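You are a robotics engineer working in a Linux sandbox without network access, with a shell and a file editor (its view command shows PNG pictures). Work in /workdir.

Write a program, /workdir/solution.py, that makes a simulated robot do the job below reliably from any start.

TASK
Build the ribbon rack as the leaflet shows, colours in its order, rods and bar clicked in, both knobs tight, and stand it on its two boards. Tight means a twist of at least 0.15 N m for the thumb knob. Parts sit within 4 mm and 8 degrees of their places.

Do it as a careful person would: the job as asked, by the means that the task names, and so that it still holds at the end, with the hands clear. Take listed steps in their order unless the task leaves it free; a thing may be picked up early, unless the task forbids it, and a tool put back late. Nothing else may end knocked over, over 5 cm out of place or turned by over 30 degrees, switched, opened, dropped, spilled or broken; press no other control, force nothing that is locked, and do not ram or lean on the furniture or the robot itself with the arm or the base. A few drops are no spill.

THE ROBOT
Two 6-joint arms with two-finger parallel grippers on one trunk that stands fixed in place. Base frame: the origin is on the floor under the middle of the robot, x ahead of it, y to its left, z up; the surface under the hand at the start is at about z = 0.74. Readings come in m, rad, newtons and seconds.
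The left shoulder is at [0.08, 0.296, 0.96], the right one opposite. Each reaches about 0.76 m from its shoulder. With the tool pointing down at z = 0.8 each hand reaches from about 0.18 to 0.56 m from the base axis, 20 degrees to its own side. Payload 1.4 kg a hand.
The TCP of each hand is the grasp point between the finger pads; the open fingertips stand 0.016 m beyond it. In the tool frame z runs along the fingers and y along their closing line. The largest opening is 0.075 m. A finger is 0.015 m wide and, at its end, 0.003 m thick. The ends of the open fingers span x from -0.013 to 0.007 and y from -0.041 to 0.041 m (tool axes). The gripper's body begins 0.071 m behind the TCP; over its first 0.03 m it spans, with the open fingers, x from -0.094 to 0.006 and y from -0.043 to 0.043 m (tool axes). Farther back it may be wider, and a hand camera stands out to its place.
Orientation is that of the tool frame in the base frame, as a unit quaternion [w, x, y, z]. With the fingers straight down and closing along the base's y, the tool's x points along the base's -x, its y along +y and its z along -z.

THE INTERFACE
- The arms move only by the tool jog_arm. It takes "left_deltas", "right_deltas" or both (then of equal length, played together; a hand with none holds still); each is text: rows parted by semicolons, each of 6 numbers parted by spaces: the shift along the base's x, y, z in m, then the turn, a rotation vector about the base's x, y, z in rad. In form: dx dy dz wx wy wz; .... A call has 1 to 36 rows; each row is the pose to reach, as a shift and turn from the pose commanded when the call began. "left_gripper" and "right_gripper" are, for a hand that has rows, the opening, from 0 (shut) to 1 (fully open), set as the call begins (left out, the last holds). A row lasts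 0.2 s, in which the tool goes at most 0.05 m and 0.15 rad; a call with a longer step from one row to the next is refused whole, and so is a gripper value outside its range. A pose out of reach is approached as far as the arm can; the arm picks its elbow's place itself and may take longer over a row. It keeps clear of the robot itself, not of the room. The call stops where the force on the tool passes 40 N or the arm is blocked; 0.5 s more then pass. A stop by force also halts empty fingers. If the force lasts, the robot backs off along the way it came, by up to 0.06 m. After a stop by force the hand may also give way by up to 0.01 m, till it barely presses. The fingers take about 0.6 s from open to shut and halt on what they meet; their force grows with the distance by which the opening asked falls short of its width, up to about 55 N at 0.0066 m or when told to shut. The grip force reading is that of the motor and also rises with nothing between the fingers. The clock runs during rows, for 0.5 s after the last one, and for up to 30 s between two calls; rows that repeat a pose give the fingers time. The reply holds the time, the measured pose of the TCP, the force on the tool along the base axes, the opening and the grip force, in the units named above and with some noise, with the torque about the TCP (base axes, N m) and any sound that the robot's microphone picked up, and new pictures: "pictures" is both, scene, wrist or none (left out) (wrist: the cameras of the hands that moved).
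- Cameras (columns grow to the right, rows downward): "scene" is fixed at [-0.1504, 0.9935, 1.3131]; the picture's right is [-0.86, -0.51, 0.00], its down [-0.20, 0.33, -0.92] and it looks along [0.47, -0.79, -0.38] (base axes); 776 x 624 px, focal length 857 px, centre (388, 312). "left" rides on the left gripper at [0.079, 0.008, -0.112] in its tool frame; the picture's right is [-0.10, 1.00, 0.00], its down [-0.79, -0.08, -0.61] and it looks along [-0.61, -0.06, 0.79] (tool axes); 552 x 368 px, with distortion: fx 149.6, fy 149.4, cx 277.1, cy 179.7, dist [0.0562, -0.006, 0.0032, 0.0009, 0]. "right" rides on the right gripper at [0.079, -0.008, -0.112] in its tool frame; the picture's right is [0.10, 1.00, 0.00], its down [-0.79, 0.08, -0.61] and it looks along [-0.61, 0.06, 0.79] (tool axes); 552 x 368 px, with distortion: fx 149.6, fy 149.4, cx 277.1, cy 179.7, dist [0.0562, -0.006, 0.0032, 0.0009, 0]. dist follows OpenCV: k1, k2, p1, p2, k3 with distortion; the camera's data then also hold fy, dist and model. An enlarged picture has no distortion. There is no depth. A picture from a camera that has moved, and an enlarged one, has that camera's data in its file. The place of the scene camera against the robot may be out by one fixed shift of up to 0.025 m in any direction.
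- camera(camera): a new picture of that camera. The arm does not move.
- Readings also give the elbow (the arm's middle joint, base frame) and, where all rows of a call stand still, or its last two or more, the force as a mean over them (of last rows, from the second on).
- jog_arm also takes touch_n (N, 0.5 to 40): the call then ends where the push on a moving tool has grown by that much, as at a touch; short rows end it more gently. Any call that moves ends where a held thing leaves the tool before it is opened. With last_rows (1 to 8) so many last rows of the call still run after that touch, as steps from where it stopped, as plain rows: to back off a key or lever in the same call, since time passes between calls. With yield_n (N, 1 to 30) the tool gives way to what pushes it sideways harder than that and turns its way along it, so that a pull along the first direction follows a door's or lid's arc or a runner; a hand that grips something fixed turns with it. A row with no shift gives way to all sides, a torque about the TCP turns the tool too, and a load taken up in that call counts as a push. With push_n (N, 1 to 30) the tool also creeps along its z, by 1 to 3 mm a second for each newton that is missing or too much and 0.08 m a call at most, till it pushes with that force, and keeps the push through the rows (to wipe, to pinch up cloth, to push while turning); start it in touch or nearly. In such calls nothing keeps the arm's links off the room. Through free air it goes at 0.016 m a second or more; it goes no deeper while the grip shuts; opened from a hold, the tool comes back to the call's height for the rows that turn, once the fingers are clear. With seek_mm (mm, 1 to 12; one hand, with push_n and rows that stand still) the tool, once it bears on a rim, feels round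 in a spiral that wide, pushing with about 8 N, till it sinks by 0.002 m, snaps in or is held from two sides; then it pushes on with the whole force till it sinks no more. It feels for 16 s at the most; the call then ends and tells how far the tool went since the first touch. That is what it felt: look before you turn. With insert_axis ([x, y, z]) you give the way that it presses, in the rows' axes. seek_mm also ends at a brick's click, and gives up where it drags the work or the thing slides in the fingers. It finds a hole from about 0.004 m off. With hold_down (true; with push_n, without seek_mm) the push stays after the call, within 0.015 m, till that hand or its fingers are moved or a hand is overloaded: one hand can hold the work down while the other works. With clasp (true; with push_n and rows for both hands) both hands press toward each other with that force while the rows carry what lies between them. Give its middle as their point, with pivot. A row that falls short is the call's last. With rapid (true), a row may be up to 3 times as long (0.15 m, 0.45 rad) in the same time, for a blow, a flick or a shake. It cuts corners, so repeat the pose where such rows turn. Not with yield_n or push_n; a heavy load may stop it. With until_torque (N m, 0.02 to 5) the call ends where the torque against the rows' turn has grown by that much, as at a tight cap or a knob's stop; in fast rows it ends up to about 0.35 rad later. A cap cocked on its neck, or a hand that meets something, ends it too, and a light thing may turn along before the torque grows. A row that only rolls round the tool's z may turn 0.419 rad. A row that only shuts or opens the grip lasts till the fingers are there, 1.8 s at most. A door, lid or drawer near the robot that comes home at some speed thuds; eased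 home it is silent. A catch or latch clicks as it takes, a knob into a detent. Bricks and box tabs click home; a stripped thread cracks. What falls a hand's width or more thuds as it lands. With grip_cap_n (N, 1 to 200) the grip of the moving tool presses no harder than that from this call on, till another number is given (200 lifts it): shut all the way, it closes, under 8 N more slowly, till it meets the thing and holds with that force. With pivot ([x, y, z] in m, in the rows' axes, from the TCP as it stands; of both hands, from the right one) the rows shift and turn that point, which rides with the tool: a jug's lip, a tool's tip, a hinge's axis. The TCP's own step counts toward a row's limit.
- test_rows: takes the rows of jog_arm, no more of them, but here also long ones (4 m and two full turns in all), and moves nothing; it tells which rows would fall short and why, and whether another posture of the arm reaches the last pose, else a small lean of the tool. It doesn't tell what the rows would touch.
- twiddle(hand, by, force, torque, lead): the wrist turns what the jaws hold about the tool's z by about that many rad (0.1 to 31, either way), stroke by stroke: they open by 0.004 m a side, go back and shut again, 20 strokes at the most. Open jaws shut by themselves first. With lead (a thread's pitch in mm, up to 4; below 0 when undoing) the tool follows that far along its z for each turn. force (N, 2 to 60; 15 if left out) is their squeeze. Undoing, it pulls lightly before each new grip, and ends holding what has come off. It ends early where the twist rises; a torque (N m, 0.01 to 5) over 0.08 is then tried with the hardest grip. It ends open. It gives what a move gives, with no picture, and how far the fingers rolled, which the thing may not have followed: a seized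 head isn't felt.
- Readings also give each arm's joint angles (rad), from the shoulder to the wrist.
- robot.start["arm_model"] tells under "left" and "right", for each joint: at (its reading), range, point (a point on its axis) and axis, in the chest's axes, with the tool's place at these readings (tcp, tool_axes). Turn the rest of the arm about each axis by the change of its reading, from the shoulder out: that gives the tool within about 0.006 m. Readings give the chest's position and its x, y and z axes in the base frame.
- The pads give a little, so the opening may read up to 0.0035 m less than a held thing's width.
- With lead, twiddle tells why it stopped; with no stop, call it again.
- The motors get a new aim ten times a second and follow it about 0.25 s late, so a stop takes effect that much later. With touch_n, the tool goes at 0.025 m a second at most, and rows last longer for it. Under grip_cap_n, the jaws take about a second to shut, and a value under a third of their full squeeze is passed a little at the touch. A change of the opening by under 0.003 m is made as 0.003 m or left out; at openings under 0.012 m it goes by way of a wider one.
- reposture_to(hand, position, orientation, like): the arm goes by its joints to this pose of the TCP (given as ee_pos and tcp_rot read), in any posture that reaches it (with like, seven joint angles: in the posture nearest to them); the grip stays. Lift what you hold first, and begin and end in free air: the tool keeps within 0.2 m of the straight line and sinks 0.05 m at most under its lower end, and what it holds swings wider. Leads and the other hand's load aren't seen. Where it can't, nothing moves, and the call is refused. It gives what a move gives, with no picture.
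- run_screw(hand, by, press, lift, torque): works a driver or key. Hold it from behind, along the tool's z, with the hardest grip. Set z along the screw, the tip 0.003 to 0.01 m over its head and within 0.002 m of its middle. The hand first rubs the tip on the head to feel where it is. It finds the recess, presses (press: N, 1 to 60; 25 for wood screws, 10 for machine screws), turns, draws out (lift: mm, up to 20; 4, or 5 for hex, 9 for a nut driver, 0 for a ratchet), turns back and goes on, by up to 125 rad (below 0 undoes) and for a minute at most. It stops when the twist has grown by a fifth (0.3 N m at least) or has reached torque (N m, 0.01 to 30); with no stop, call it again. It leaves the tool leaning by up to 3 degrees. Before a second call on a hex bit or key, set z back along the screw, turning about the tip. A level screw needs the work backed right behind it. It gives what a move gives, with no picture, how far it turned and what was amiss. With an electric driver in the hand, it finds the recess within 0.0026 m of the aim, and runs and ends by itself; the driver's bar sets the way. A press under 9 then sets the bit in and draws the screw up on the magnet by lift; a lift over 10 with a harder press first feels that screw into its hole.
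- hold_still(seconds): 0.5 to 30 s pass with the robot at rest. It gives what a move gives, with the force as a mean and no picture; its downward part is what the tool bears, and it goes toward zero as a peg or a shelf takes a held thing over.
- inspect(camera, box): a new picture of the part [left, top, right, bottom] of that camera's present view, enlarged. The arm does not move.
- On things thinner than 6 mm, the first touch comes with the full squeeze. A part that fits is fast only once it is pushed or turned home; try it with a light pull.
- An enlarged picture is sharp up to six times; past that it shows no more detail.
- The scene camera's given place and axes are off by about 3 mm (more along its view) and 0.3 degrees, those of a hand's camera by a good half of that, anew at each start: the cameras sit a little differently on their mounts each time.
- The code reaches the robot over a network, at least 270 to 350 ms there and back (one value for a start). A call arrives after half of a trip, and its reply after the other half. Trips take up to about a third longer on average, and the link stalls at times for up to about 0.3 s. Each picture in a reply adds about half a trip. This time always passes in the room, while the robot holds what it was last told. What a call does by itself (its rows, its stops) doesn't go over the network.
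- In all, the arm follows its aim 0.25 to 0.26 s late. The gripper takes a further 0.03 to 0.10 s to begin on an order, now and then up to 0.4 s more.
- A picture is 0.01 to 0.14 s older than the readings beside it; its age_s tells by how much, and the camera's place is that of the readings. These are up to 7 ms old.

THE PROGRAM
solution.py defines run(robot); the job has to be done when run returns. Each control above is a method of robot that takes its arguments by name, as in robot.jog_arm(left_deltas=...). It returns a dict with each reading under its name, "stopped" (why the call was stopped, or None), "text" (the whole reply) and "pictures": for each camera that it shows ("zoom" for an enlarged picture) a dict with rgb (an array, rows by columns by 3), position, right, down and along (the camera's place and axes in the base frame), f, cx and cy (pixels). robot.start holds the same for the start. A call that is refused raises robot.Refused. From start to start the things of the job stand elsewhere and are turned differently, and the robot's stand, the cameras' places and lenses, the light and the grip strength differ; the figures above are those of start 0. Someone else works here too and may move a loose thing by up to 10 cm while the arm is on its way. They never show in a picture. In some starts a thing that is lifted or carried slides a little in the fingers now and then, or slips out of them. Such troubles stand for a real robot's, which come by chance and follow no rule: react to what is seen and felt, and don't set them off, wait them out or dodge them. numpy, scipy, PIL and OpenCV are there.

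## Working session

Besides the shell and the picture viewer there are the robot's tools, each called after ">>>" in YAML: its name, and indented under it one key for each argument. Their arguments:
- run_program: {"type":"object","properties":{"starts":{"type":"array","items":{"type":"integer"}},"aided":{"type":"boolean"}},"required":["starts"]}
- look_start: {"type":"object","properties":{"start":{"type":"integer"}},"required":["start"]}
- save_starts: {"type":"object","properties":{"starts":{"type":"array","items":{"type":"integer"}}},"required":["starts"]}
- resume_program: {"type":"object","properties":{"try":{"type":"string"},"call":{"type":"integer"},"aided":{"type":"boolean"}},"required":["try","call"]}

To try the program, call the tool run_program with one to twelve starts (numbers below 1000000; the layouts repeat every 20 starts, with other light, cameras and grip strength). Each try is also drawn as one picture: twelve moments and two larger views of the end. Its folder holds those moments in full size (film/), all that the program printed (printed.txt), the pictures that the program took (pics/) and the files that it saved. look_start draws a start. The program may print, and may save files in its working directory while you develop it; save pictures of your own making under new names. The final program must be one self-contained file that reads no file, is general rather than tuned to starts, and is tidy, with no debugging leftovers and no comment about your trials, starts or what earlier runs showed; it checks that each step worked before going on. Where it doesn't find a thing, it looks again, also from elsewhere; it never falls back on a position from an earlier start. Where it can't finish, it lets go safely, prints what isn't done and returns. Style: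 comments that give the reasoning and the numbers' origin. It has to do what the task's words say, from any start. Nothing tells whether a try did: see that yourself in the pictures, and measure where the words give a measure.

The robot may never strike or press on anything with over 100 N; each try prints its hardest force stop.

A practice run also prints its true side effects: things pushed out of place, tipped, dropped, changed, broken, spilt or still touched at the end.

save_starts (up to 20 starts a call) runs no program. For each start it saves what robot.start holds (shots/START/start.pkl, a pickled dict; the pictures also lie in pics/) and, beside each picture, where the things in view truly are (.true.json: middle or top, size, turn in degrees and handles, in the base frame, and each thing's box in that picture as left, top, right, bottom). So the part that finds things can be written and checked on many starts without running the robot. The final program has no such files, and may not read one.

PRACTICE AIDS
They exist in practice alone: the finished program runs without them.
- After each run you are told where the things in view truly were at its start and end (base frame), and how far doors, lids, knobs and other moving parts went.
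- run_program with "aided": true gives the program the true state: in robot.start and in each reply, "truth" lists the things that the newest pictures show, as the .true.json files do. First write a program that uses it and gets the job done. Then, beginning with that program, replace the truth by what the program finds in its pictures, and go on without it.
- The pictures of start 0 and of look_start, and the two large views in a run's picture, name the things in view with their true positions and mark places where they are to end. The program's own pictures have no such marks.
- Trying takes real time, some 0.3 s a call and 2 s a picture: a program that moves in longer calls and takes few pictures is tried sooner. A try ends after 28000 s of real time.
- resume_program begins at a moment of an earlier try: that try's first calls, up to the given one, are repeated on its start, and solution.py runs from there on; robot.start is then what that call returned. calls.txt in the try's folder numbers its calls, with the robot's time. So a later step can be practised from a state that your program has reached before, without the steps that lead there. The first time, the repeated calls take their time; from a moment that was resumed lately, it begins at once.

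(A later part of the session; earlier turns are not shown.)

View /workdir/w/sc0.png

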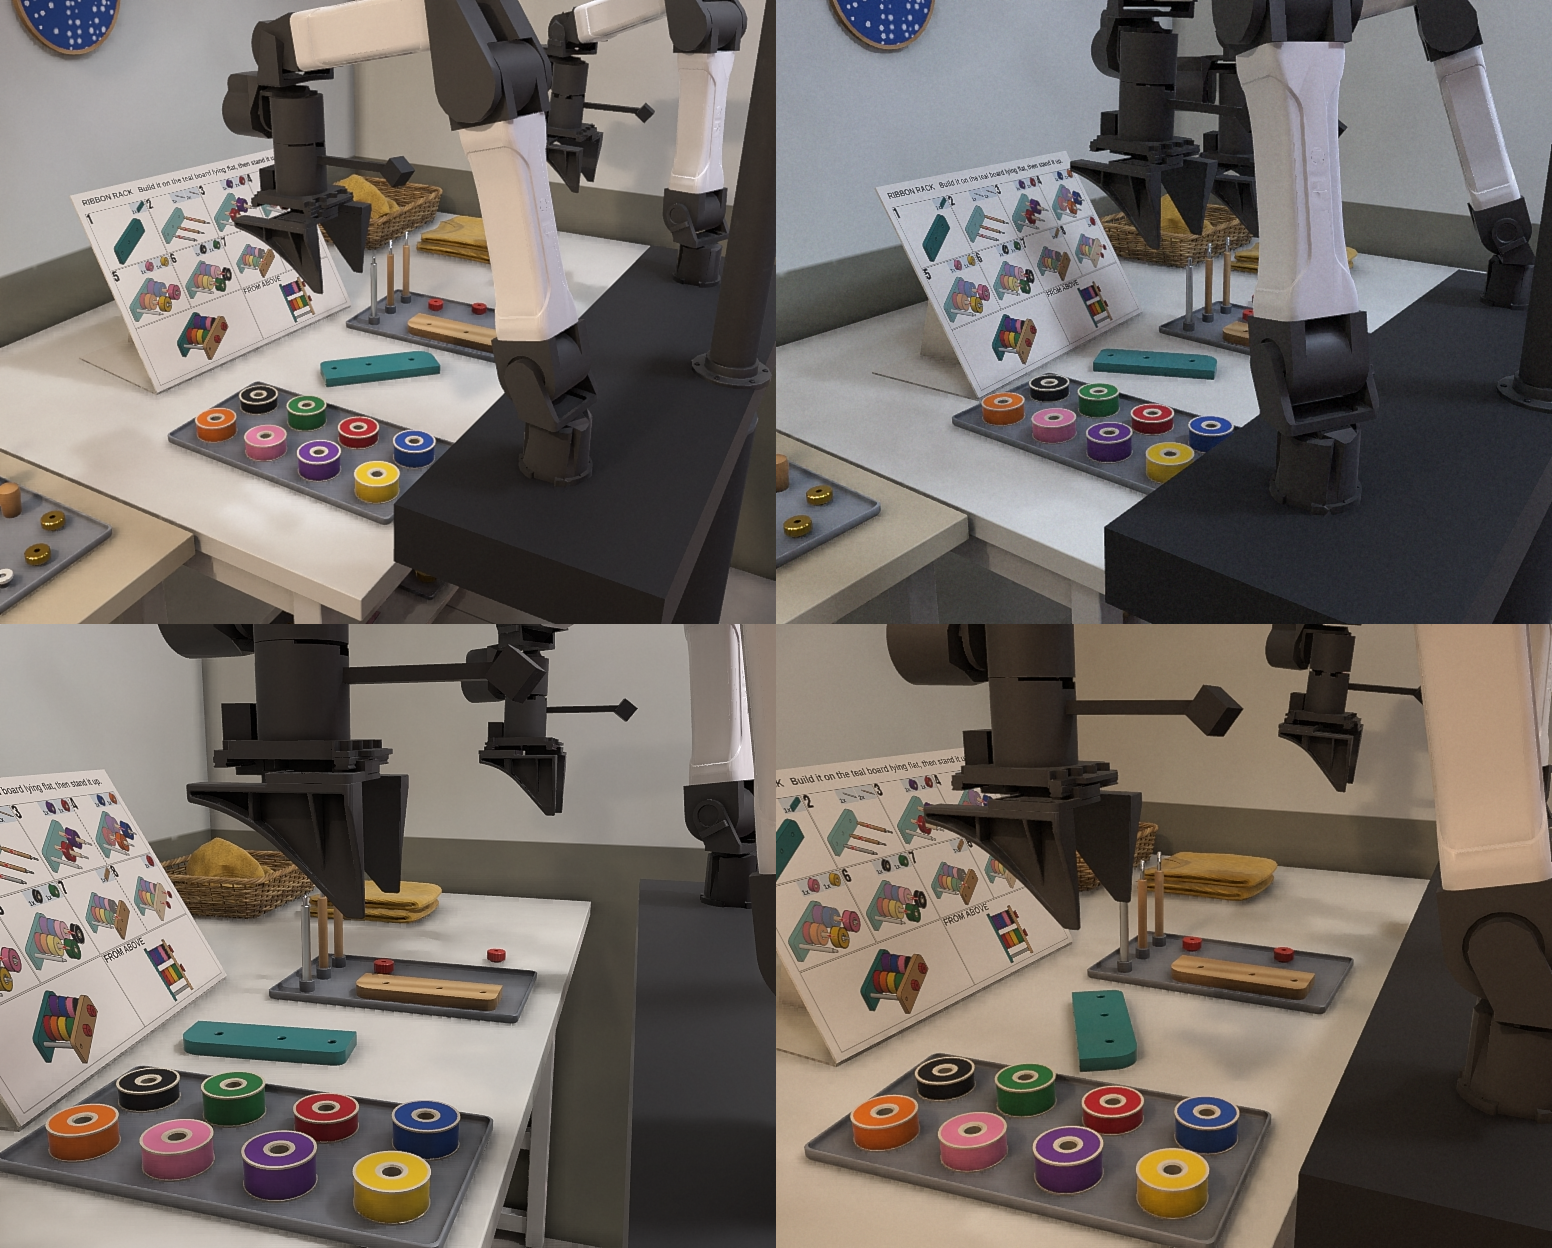

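View /workdir/w/sc1.png

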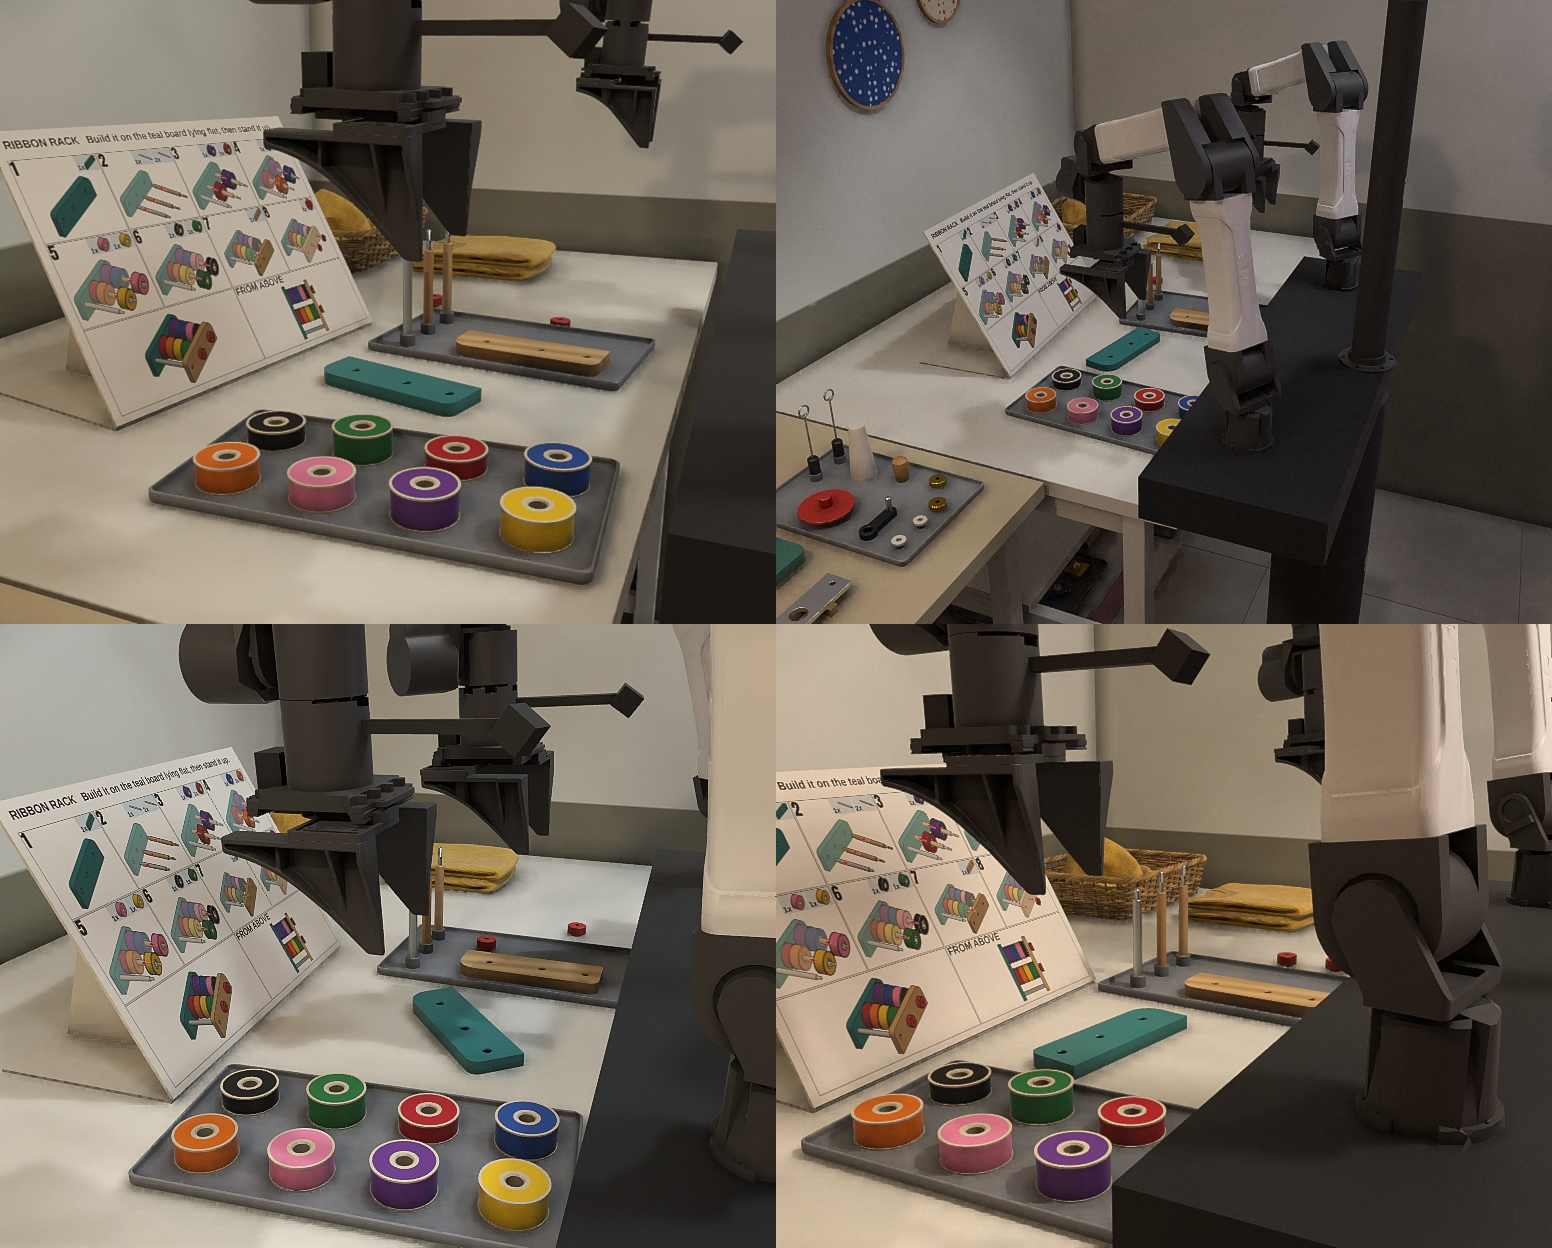

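View /workdir/w/sc2.png

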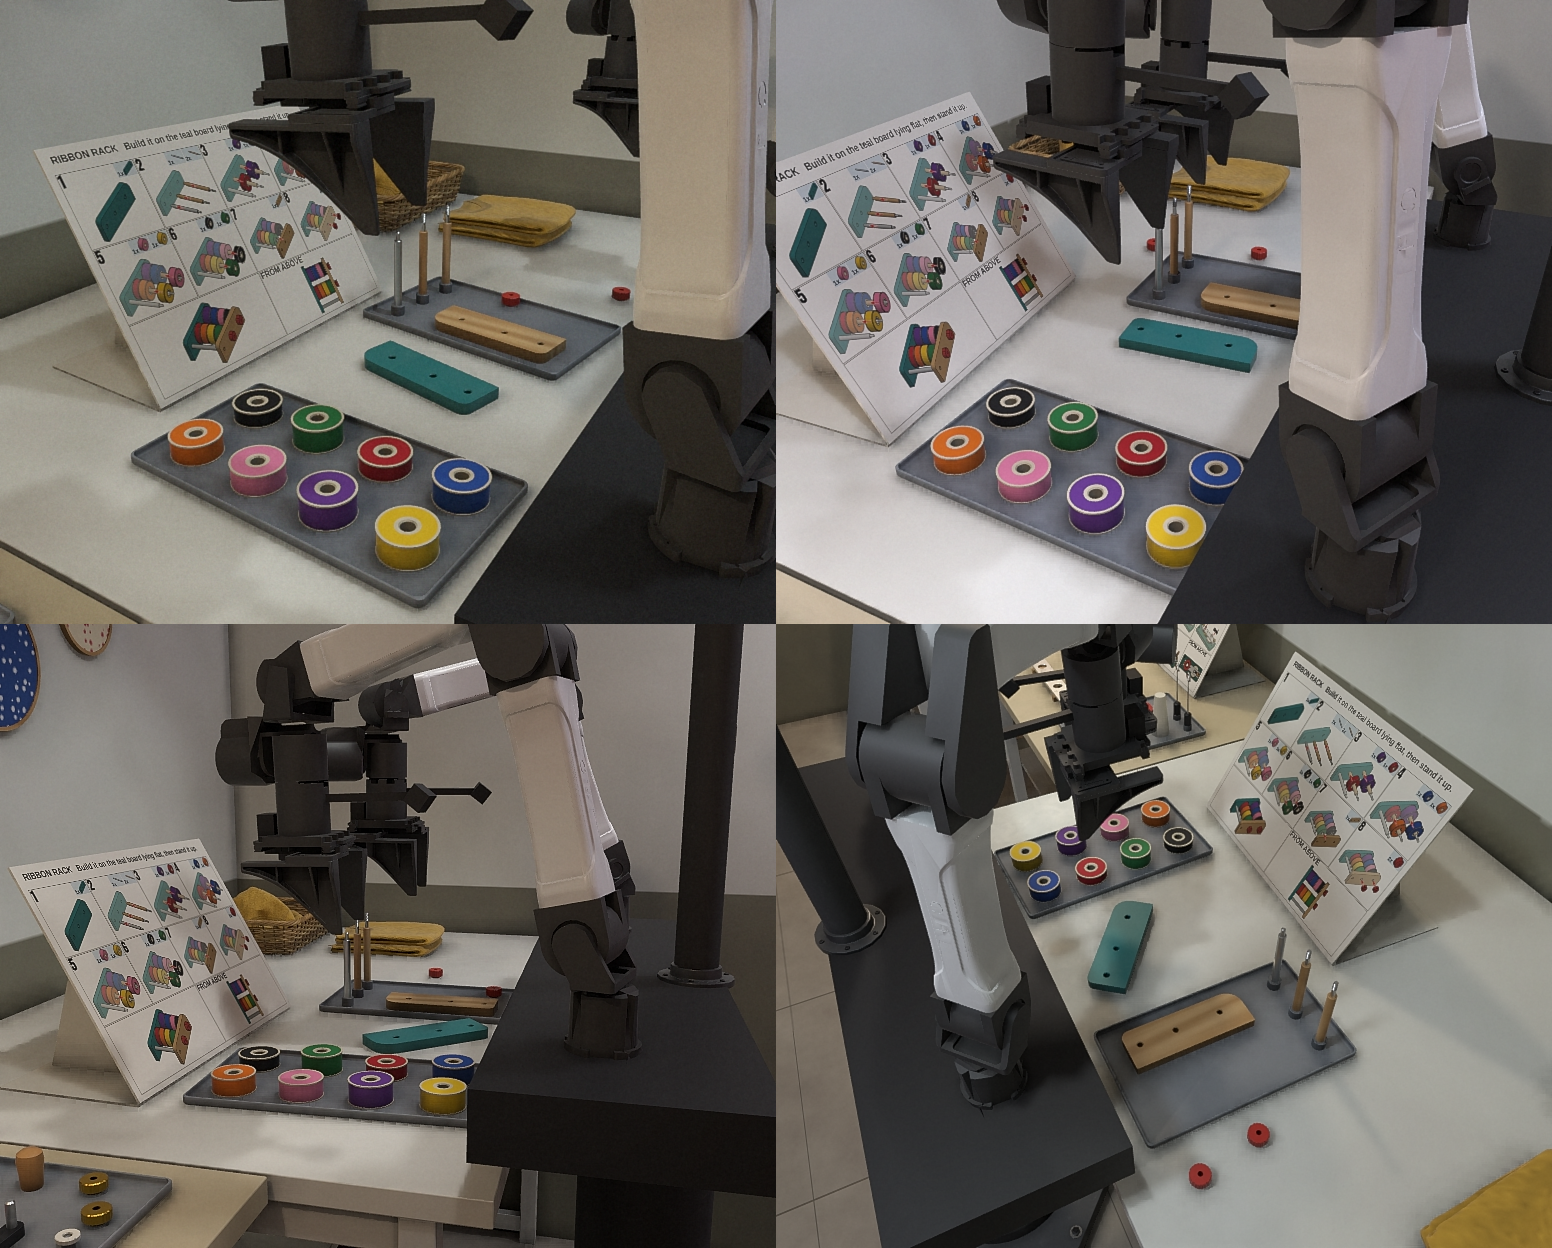

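View /workdir/w/sc3.png

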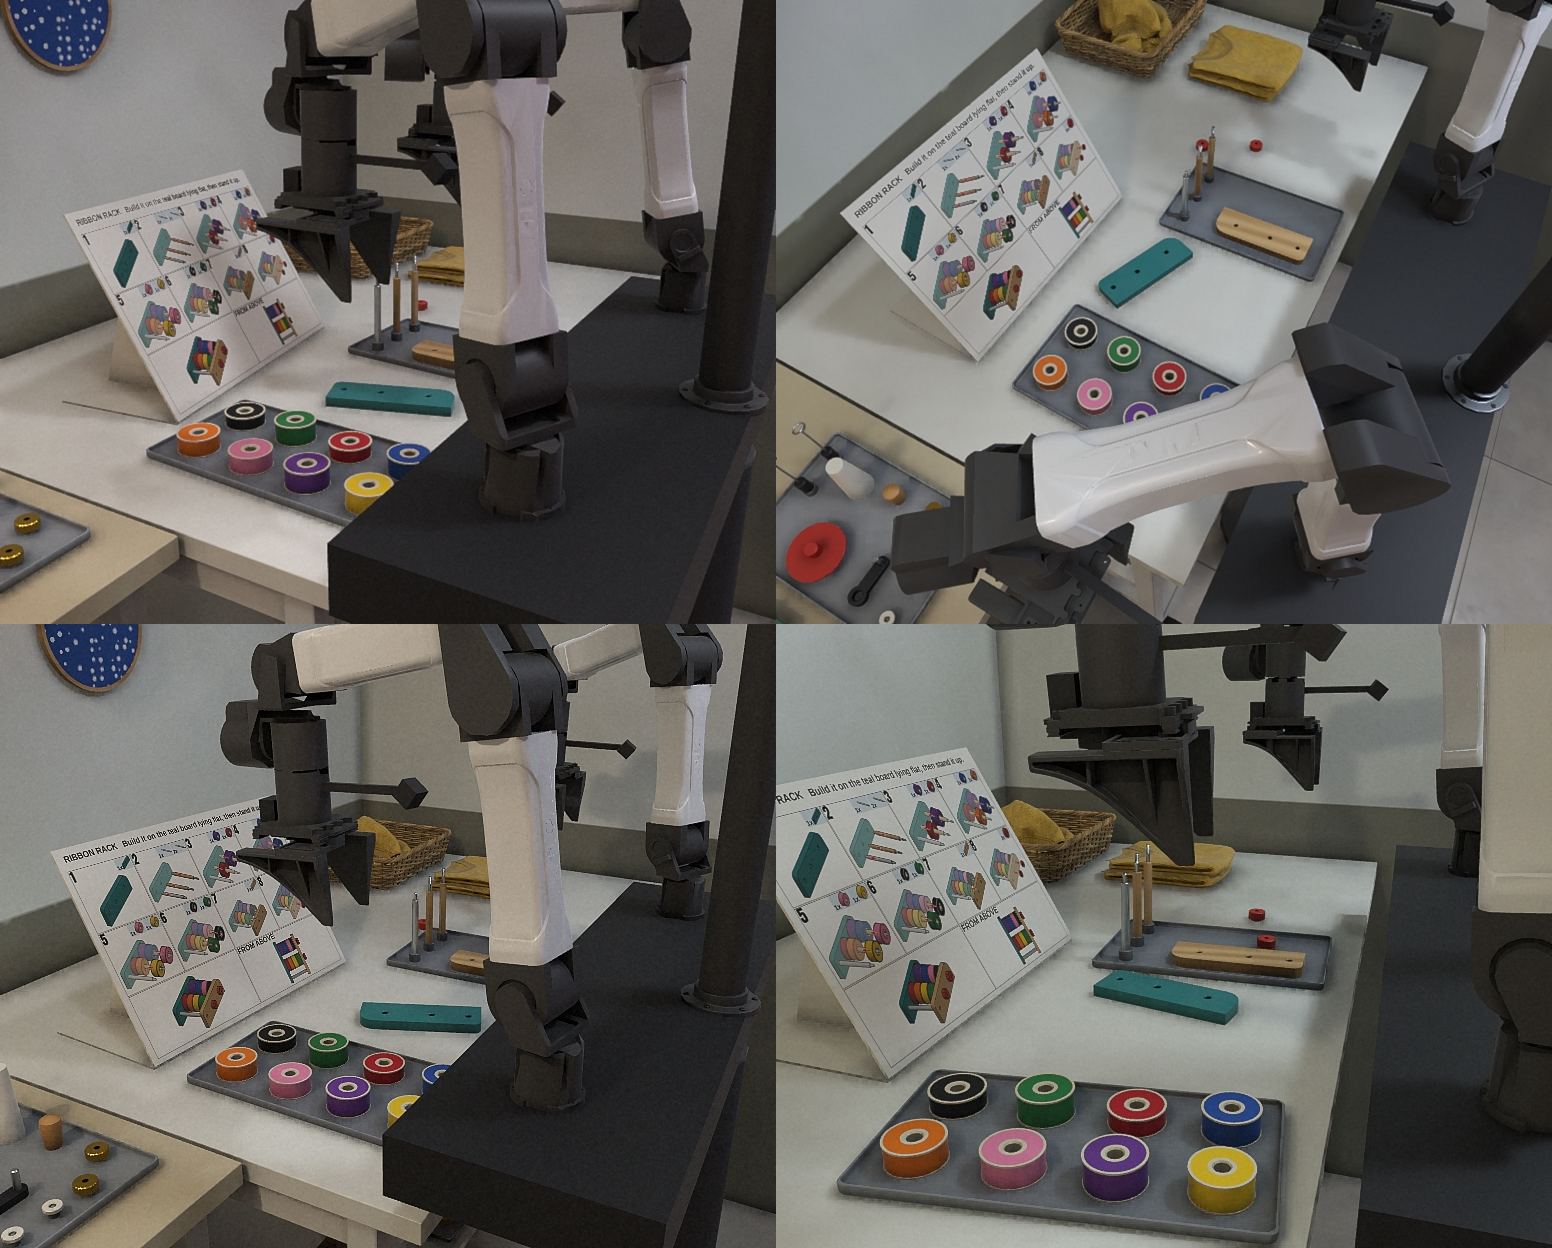

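```bash
cd /workdir; cat > solution.py <<'E'
import numpy as np
from PIL import Image
def rows(d,n):
    return ';'.join(' '.join('%.5f'%(v*(i+1)/n) for v in d) for i in range(n))
def run(robot):
    r=robot.jog_arm(left_deltas=rows([-0.05,0.0,0.12,0,0,0],4))
    print(r['text'])
    for name,box in dict(leaf=[0,110,390,430],l1=[0,140,170,260],l2=[150,130,330,240],l3=[40,220,220,340],l4=[200,190,360,290],l5=[120,290,260,400],l6=[230,260,370,360],
            rods=[370,220,500,360],board=[310,340,490,430],cb=[440,300,620,390],roll=[380,460,480,540]).items():
        r=robot.inspect(camera='scene',box=box)
        p=r['pictures']['zoom']
        print(name,{k:(v if k!='rgb' else v.shape) for k,v in p.items()})
        Image.fromarray(p['rgb']).save(name+'.png')
    print(r['text'])
E
```

```text
(no output)
```

>>> run_program:
  starts: [4]
  aided: true

```text
start 4: the program ran to its end; ended at 9 s after 12 calls; force stops 0; side effects: none; picture: runs/002_start4/film.png
truly, at the start (base frame, m): rack end board middle [0.466, 0.024, 0.747], turned -104.0 degrees; closing board middle [0.364, -0.123, 0.751], turned -96.0 degrees; ribbon roll middle [0.346, 0.18, 0.753], turned -87.0 degrees; ribbon roll middle [0.505, 0.273, 0.755], turned -87.0 degrees; ribbon roll middle [0.26, 0.259, 0.756], turned -87.0 degrees; ribbon roll middle [0.428, 0.184, 0.757], turned -87.0 degrees; ribbon roll middle [0.342, 0.264, 0.757], turned -87.0 degrees; ribbon roll middle [0.264, 0.175, 0.756], turned -87.0 degrees; ribbon roll middle [0.423, 0.268, 0.755], turned -87.0 degrees; ribbon roll middle [0.51, 0.189, 0.753], turned -87.0 degrees; reel rod middle [0.506, -0.175, 0.81], turned -96.0 degrees; thumb knob middle [0.358, -0.264, 0.747], turned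 175.0 degrees; reel rod middle [0.5, -0.229, 0.81], turned -96.0 degrees; thumb knob middle [0.551, -0.317, 0.747], turned -179.0 degrees; guide bar middle [0.511, -0.12, 0.804], turned -96.0 degrees; reel tray middle [0.385, 0.224, 0.745], turned -87.0 degrees
truly, at the end (base frame, m): rack end board middle [0.466, 0.024, 0.747], turned -104.0 degrees; closing board middle [0.364, -0.123, 0.751], turned -96.0 degrees; ribbon roll middle [0.346, 0.18, 0.753], turned -87.0 degrees; ribbon roll middle [0.505, 0.273, 0.755], turned -87.0 degrees; ribbon roll middle [0.26, 0.259, 0.756], turned -87.0 degrees; ribbon roll middle [0.428, 0.184, 0.757], turned -87.0 degrees; ribbon roll middle [0.342, 0.264, 0.757], turned -87.0 degrees; ribbon roll middle [0.264, 0.175, 0.756], turned -87.0 degrees; ribbon roll middle [0.423, 0.268, 0.755], turned -87.0 degrees; ribbon roll middle [0.51, 0.189, 0.753], turned -87.0 degrees; reel rod middle [0.506, -0.175, 0.81], turned -96.0 degrees; thumb knob middle [0.358, -0.264, 0.747], turned 175.0 degrees; reel rod middle [0.5, -0.229, 0.81], turned -96.0 degrees; thumb knob middle [0.551, -0.317, 0.747], turned -179.0 degrees; guide bar middle [0.511, -0.12, 0.804], turned -96.0 degrees; reel tray middle [0.385, 0.224, 0.745], turned -87.0 degrees
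3843, -0.8859, -0.2598]), 'f': 3912.9, 'cx': 1771.1, 'cy': 823.2, 'age_s': 0.065, 'rgb': (624, 776, 3)}
l2 {'position': array([0.125 , 0.7835, 1.0524]), 'right': array([-0.9174, -0.398 ,  0.    ]), 'down': array([-0.1034,  0.2383, -0.9657]), 'along': array([ 0.3843, -0.8859, -0.2598]), 'f': 3695.5, 'cx': 1026.0, 'cy': 859.5, 'age_s': 0.079, 'rgb': (624, 776, 3)}
l3 {'position': array([0.125 , 0.7835, 1.0524]), 'right': array([-0.9174, -0.398 ,  0.    ]), 'down': array([-0.1034,  0.2383, -0.9657]), 'along': array([ 0.3843, -0.8859, -0.2598]), 'f': 3695.5, 'cx': 1500.3, 'cy': 450.0, 'age_s': 0.093, 'rgb': (624, 776, 3)}
l4 {'position': array([0.125 , 0.7835, 1.0524]), 'right': array([-0.9174, -0.398 ,  0.    ]), 'down': array([-0.1034,  0.2383, -0.9657]), 'along': array([ 0.3843, -0.8859, -0.2598]), 'f': 4157.5, 'cx': 911.8, 'cy': 661.2, 'age_s': 0.107, 'rgb': (624, 776, 3)}
l5 {'position': array([0.125 , 0.7835, 1.0524]), 'right': array([-0.9174, -0.398 ,  0.    ]), 'down': array([-0.1034,  0.2383, -0.9657]), 'along': array([ 0.3843, -0.8859, -0.2598]), 'f': 4751.4, 'cx': 1485.5, 'cy': 129.1, 'age_s': 0.064, 'rgb': (624, 776, 3)}
l6 {'position': array([0.125 , 0.7835, 1.0524]), 'right': array([-0.9174, -0.398 ,  0.    ]), 'down': array([-0.1034,  0.2383, -0.9657]), 'along': array([ 0.3843, -0.8859, -0.2598]), 'f': 4751.4, 'cx': 875.8, 'cy': 323.1, 'age_s': 0.088, 'rgb': (624, 776, 3)}
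rods {'position': array([0.125 , 0.7835, 1.0524]), 'right': array([-0.9174, -0.398 ,  0.    ]), 'down': array([-0.1034,  0.2383, -0.9657]), 'along': array([ 0.3843, -0.8859, -0.2598]), 'f': 3820.7, 'cx': 178.5, 'cy': 410.1, 'age_s': 0.065, 'rgb': (624, 776, 3)}
board {'position': array([0.125 , 0.7835, 1.0524]), 'right': array([-0.9174, -0.398 ,  0.    ]), 'down': array([-0.1034,  0.2383, -0.9657]), 'along': array([ 0.3843, -0.8859, -0.2598]), 'f': 3695.5, 'cx': 336.3, 'cy': -2.7, 'age_s': 0.109, 'rgb': (624, 776, 3)}
cb {'position': array([0.125 , 0.7835, 1.0524]), 'right': array([-0.9174, -0.398 ,  0.    ]), 'down': array([-0.1034,  0.2383, -0.9657]), 'along': array([ 0.3843, -0.8859, -0.2598]), 'f': 3695.5, 'cx': -224.2, 'cy': 169.7, 'age_s': 0.076, 'rgb': (624, 776, 3)}
roll {'position': array([0.125 , 0.7835, 1.0524]), 'right': array([-0.9174, -0.398 ,  0.    ]), 'down': array([-0.1034,  0.2383, -0.9657]), 'along': array([ 0.3843, -0.8859, -0.2598]), 'f': 6652.0, 'cx': 62.1, 'cy': -1146.9, 'age_s': 0.12, 'rgb': (624, 776, 3)}
7.76 times; it has an f, cx and cy of its own
```

```bash
cd /workdir; ls -R runs | head -60; cat runs/002_start4/calls.txt; head -c 2500 runs/002_start4/printed.txt; cd runs/002_start4; python3 - <<'E'
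from PIL import Image
import glob
def mont(names,out):
    W=Image.new('RGB',(776*2,624*((len(names)+1)//2)))
    for j,n in enumerate(names):
        W.paste(Image.open(glob.glob('**/'+n+'.png',recursive=True)[0]),((j%2)*776,(j//2)*624))
    W.save('/workdir/w/'+out)
mont(['l1','l2','l3','l4'],'m1.png');mont(['l5','l6','rods','board'],'m2.png');mont(['cb','roll'],'m3.png')
E
```

```text
runs:
002_start4

runs/002_start4:
board.png
calls.txt
cb.png
film
film.png
l1.png
l2.png
l3.png
l4.png
l5.png
l6.png
leaf.png
pics
printed.txt
rods.png
roll.png
solution.py

runs/002_start4/film:
00_0s.png
01_0s.png
02_0s.png
03_5s.png
04_5s.png
05_5s.png
06_5s.png
07_5s.png
08_5s.png
09_9s.png
10_9s.png
11_9s.png

runs/002_start4/pics:
000_left.json
000_left.png
000_right.json
000_right.png
000_scene.json
000_scene.png
002_zoom.json
002_zoom.png
003_zoom.json
003_zoom.png
004_zoom.json
004_zoom.png
005_zoom.json
005_zoom.png
006_zoom.json
006_zoom.png
007_zoom.json
007_zoom.png
009_zoom.json
009_zoom.png
010_zoom.json
010_zoom.png
011_zoom.json
1 1.3 s jog_arm
2 1.6 s inspect
3 2.3 s inspect
4 3.0 s inspect
5 3.6 s inspect
6 4.3 s inspect
7 5.0 s inspect
8 5.7 s inspect
9 6.4 s inspect
10 7.1 s inspect
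11 7.8 s inspect
12 8.5 s inspect
time: 1.3
left_ee_pos: [0.3033, 0.2693, 1.0305]
left_tcp_rot: [-0.005, 0.003, 1.0, 0.003]
left_wrist_force: [-0.7, -0.8, -0.2]
left_torque: [0.06, 0.01, 0.01]
left_gripper_width: 0.075
left_gripper_force: 0.0
left_joint angles: [0.11, 0.089, 0.0, 1.532, 1.531, 1.574, 0.105]
left_elbow: [0.103, 0.295, 1.223]
left hand out of reach, approached as far as the arm can: row 3 (row 3: joint 4 at its end (1 is at the shoulder); short by 0.017 m and 0.0 rad)
right_ee_pos: [0.2895, -0.4223, 0.9811]
right_tcp_rot: [0.002, 0.002, 1.0, -0.008]
right_wrist_force: [-0.9, -0.2, -0.9]
right_torque: [0.0, 0.0, 0.01]
right_gripper_width: 0.075
right_gripper_force: 0.1
right_joint angles: [-0.414, 0.096, 0.0, 1.719, 1.318, 1.583, -0.408]
right_elbow: [0.1019, -0.318, 1.2229]
left joints allow a turn about the tool's z of: [2.094, -1.92]
chest position: [0.0001, -0.0, 0.9599]
chest axes: [[1.0, 0.0, 0.0], [0.0, 1.0, 0.0], [0.0, 0.0, 1.0]]
leaf {'position': array([0.125 , 0.7835, 1.0524]), 'right': array([-0.9174, -0.398 ,  0.    ]), 'down': array([-0.1034,  0.2383, -0.9657]), 'along': array([ 0.3843, -0.8859, -0.2598]), 'f': 1671.6, 'cx': 756.6, 'cy': 393.9, 'age_s': 0.118, 'rgb': (624, 776, 3)}
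l1 {'position': array([0.125 , 0.7835, 1.0524]), 'right': array([-0.9174, -0.398 ,  0.    ]), 'down': array([-0.1034,  0.2383, -0.9657]), 'along': array([ 0.3843, -0.8859, -0.2598]), 'f': 3912.9, 'cx': 1771.1, 'cy': 823.2, 'age_s': 0.065, 'rgb': (624, 776, 3)}
l2 {'position': array([0.125 , 0.7835, 1.0524]), 'right': array([-0.9174, -0.398 ,  0.    ]), 'down': array([-0.1034,  0.2383, -0.9657]), 'along': array([ 0.3843, -0.8859, -0.2598]), 'f': 3695.5, 'cx': 1026.0, 'cy': 859.5, 'age_s': 0.079, 'rgb': (624, 776, 3)}
l3 {'position': array([0.125 , 0.7835, 1.0524]), 'right': array([-0.9174, -0.398 ,  0.    ]), 'down': array([-0.1034,  0.2383, -0.9657]), 'along': array([ 0.3843, -0.8859, -0.2598]), 'f': 3695.5, 'cx': 1500.3, 'cy': 450.0, 'age_s': 0.093, 'rgb': (624, 776, 3)}
l4 {'position': array([0.125 , 0.7835, 1.0524]), 'right': array([-0.9174, -0.398 ,  0.    ]), 'down': array([-0.1034,  0.2383, -0.9657]), 'along': array([ 0.3843, -0.8859, -0.2598]), 'f': 4157.5, 'cx': 911.8, 'cy': 661.2, 'age_s': 0.107, 'rgb': (624, 776, 3)}
l5 {'position': array([0.125 , 0.7835, 1.0524]), 'right': array([-0.9174, -0.398 ,  0.    ]), 'down': array([-0.1034,  0.2383, -0.9657]), 'along': array([ 0.3843, -0.8859, -0.2598]), 'f': 4751.4, 'cx': 1485.5, 'cy': 129.1, 'age_s': 0.064, 'rgb': (624, 776, 3)}
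l6
```

View /workdir/w/m1.png

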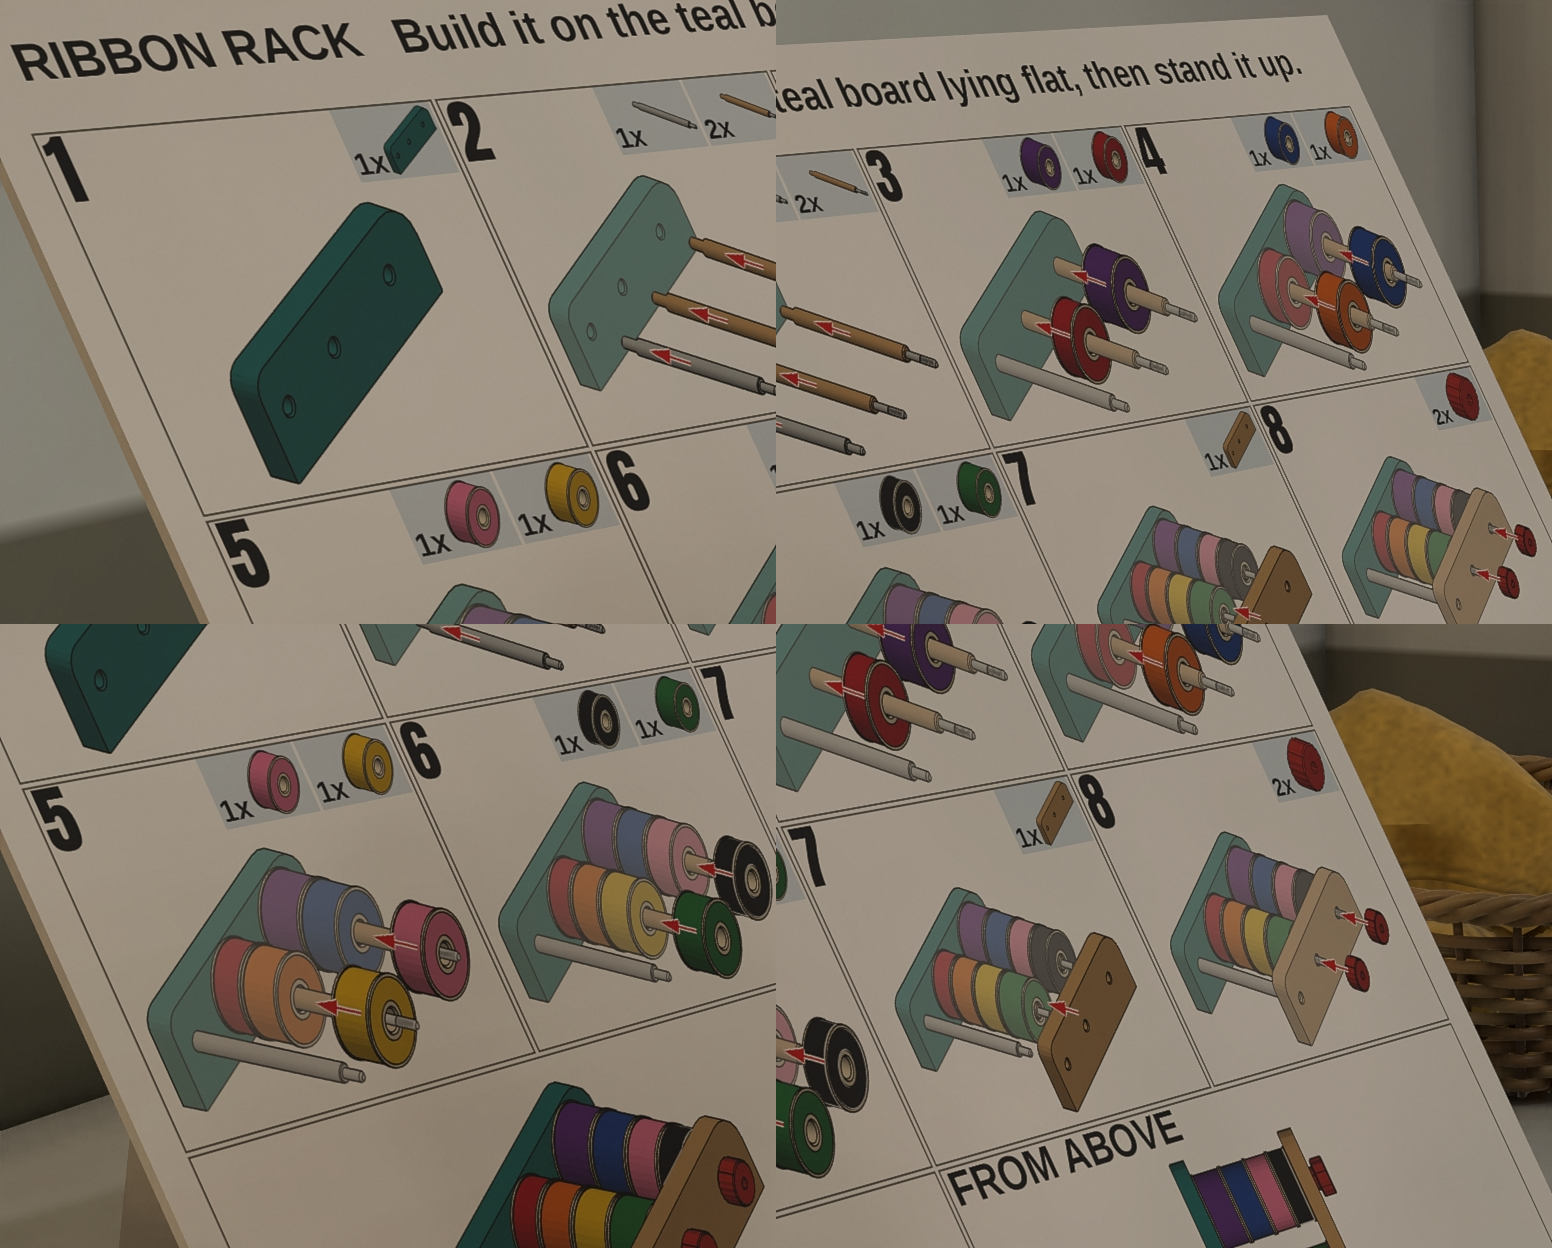

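View /workdir/w/m2.png

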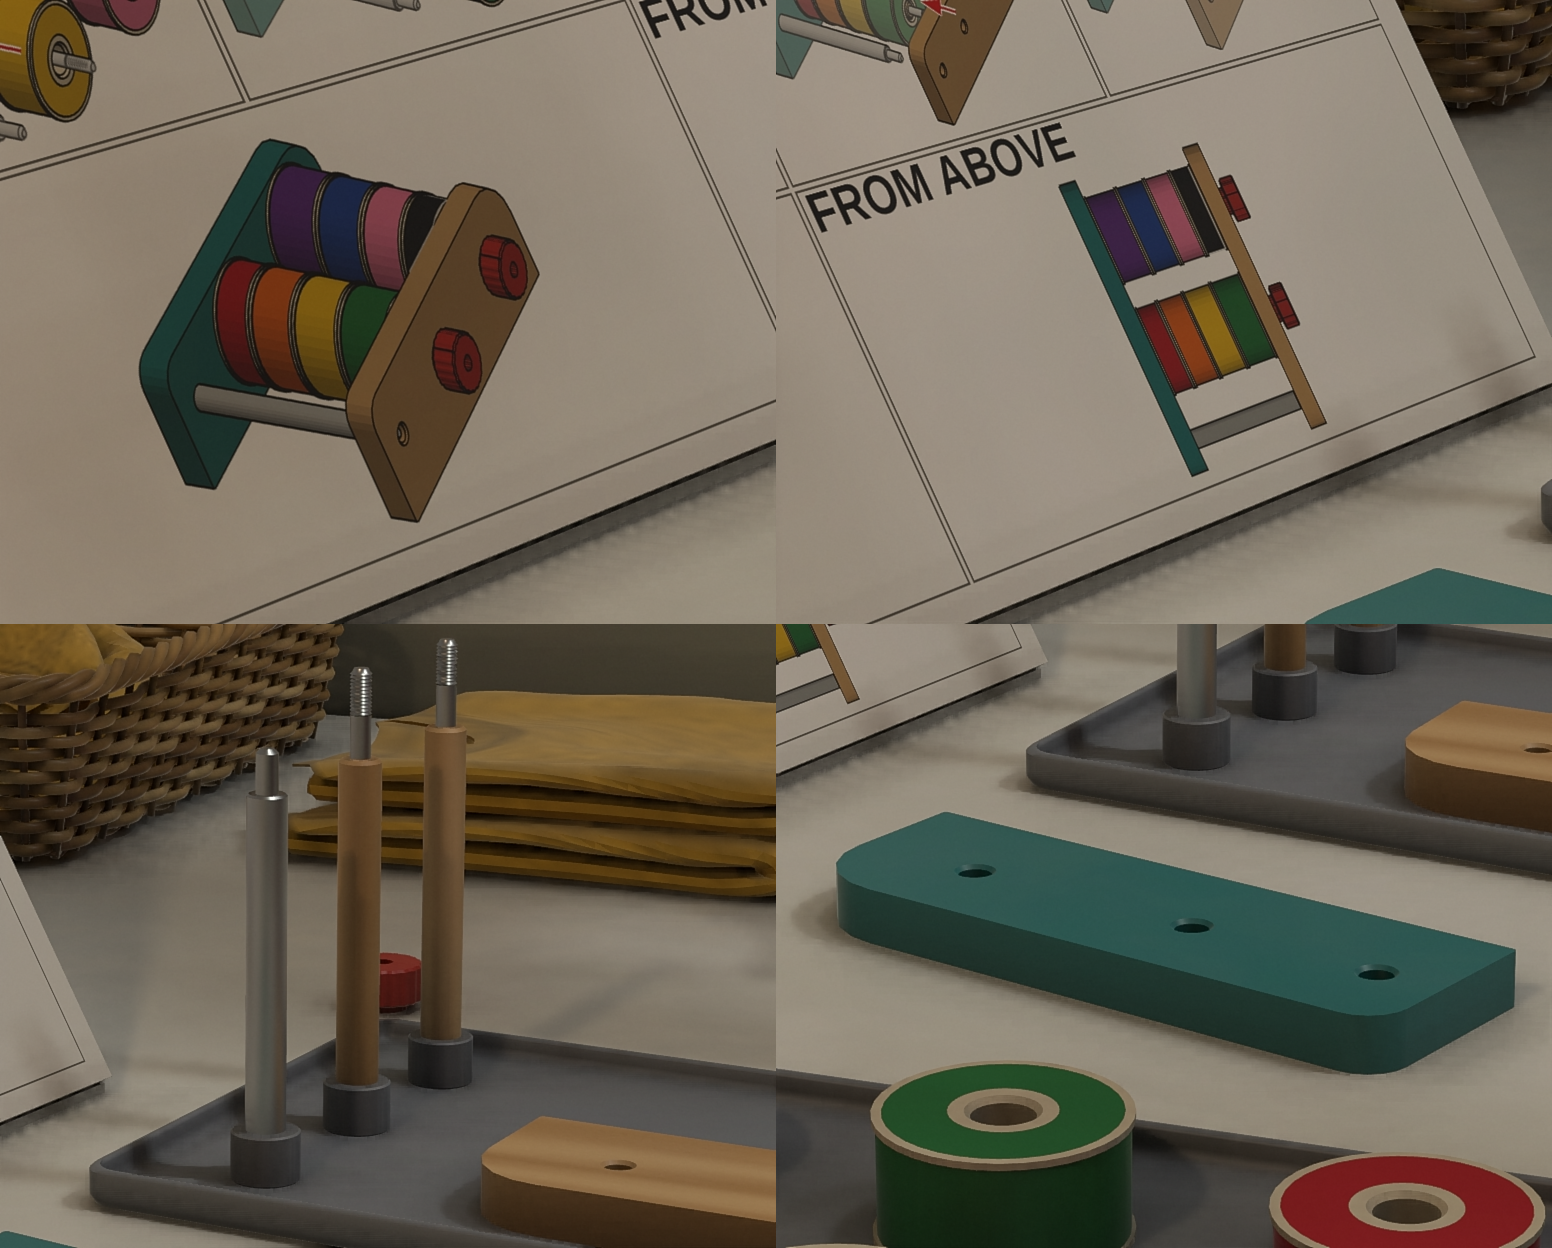

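View /workdir/w/m3.png

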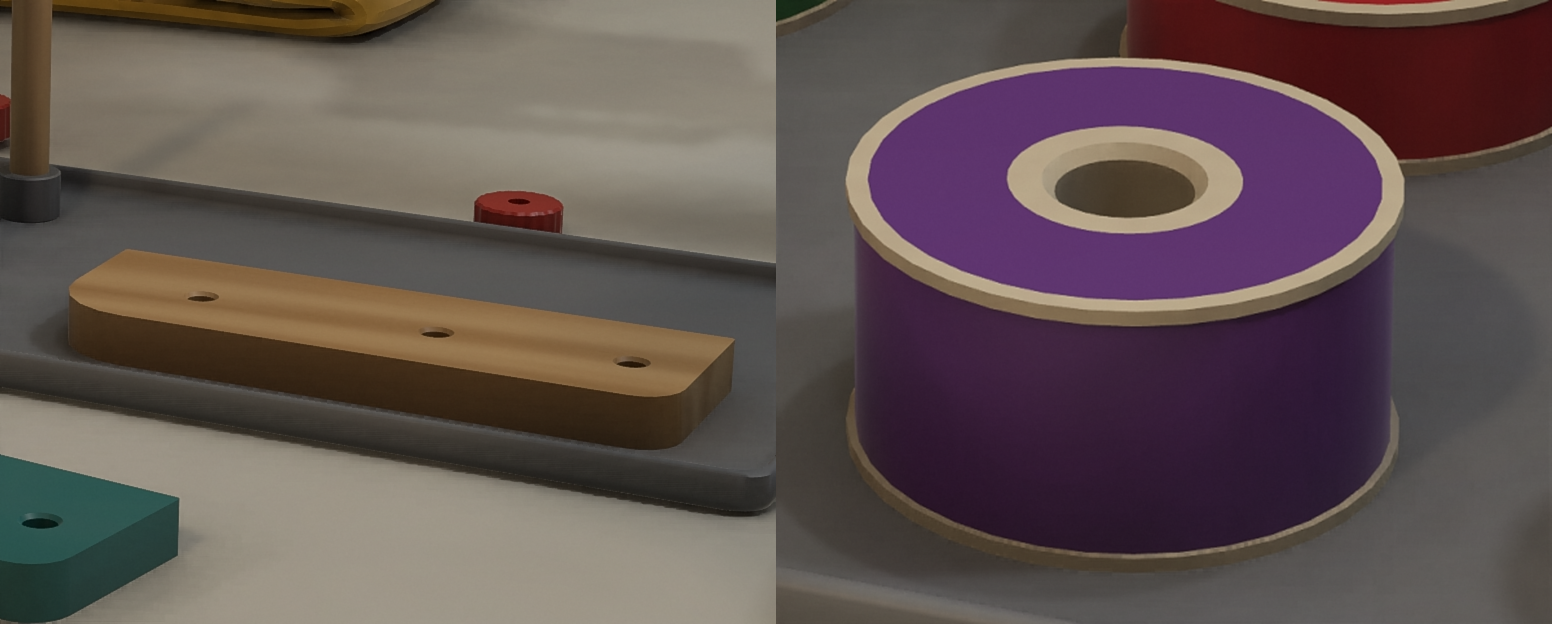

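>>> look_start:
  start: 6

```text
time: 0.0
left_ee_pos: [0.3048, 0.2511, 0.959]
left_tcp_rot: [0.001, -0.002, 1.0, -0.003]
left_wrist_force: [0.6, 0.8, -0.4]
left_torque: [0.0, 0.0, -0.01]
left_gripper_width: 0.0749
left_gripper_force: 0.0
left_joint angles: [0.166, 0.08, 0.0, 1.824, 1.234, 1.567, 0.168]
left_elbow: [0.1009, 0.2931, 1.2229]
right_ee_pos: [0.27, -0.0415, 0.9583]
right_tcp_rot: [0.001, -0.002, 1.0, 0.003]
right_wrist_force: [0.8, 0.7, 0.2]
right_torque: [-0.02, 0.01, 0.01]
right_gripper_width: 0.0749
right_gripper_force: 0.0
right_joint angles: [0.794, 0.346, 0.0, 1.504, 1.288, 1.569, 0.791]
right_elbow: [0.1371, -0.2218, 1.2079]
chest position: [0.0001, 0.0, 0.96]
chest axes: [[1.0, 0.0004, 0.0], [-0.0004, 1.0, 0.0], [0.0, 0.0, 1.0]]
pictures: runs/003_start6/pics/000_scene.png, runs/003_start6/pics/000_right.png, runs/003_start6/pics/000_left.png
```

```bash
cd /workdir; mkdir -p src; cat > src/x0.py <<'E'
import numpy as np, pickle, cv2
from scipy.spatial.transform import Rotation as Rot
def rv(v): return Rot.from_rotvec(v).as_matrix()
def lg(R): return Rot.from_matrix(R).as_rotvec()
def qR(q): return Rot.from_quat([q[1],q[2],q[3],q[0]]).as_matrix()
DOWN=np.diag([-1.,1,-1])
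def toolR(yaw,pitch=0,roll=0): return rv([0,0,np.radians(yaw)])@rv([0,-np.radians(pitch),0])@rv([np.radians(roll),0,0])@DOWN
LOG=[]
class X:
    def __init__(s,robot): s.r=robot; s.last=robot.start; LOG.append(('start',None,robot.start))
    def call(s,name,tag=None,**kw):
        r=getattr(s.r,name)(**kw); LOG.append((name,dict(kw,tag=tag),r))
        if 'left_ee_pos' in r: s.last=r
        return r
    def pose(s,h): return np.array(s.last[h+'_ee_pos']),qR(s.last[h+'_tcp_rot'])
    def rel(s,h,d,w=(0,0,0),step=0.03,hold=0,**kw):
        d=np.array(d,float);w=np.array(w,float)
        n=int(max(1,np.ceil(np.linalg.norm(d)/step),np.ceil(np.linalg.norm(w)/0.12)))
        rows=[np.r_[d,w]*(i+1)/n for i in range(n)]; rows+=[rows[-1]]*hold
        return s.call('jog_arm',**{h+'_deltas':';'.join(' '.join('%.5f'%v for v in r) for r in rows)},**kw)
    def go(s,h,p,R,**kw):
        p0,R0=s.pose(h); return s.rel(h,np.array(p)-p0,lg(R@R0.T),**kw)
    def save(s): pickle.dump(LOG,open('log.pkl','wb'))
E
cat > src/e1.py <<'E'
def run(robot):
    x=X(robot); print(robot.start.get('truth'))
    h='left'
    def show(tag,p=None,R=None):
        q,Q=x.pose(h); r=x.last
        print(tag,r['time'],np.round((q-p)*1000,1),np.round(np.degrees(lg(Q@R.T)),2),r[h+'_wrist_force'],r[h+'_joint angles'],r['stopped'])
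    poses=[([.34,.22,.90],toolR(0)),([.34,.22,.84],toolR(0)),([.42,.22,.86],toolR(0,20)),([.48,.22,.86],toolR(0,35)),([.34,.12,.88],toolR(-40,0)),([.34,.12,.88],toolR(40,0)),([.36,.30,.88],toolR(0,0,-20)),([.36,.14,.88],toolR(0,0,20)),([.28,.22,.88],toolR(0,-10)),([.34,.22,.90],toolR(0))]
    for p,R in poses:
        p=np.array(p)
        x.go(h,p,R); show('a',p,R)
        x.go(h,p,R); show('b',p,R)
        x.go(h,p,R,pictures='wrist'); show('c',p,R)
    print(x.last['text'])
    for ax in range(3):
        p,R=x.pose(h)
        for k in [1]*6+[-1]*10+[1]*4:
            d=np.zeros(3); d[ax]=k*0.001; p=p+d
            x.rel(h,d); show('s%d %d'%(ax,k),p,R)
    r=x.call('inspect',camera='left',box=[184,60,368,183]); print(r['text'],{k:v for k,v in r['pictures']['zoom'].items() if k!='rgb'})
    r=x.call('inspect',camera='left',box=[0,0,552,368]); print(r['text'],{k:v for k,v in r['pictures']['zoom'].items() if k!='rgb'})
    x.rel(h,[0,0,0],left_gripper=0,hold=4)
    r=x.call('inspect',camera='left',box=[208,130,346,222]); print(r['text'],{k:v for k,v in r['pictures']['zoom'].items() if k!='rgb'})
    x.save()
E
cat src/x0.py src/e1.py > solution.py
```

```text
(no output)
```

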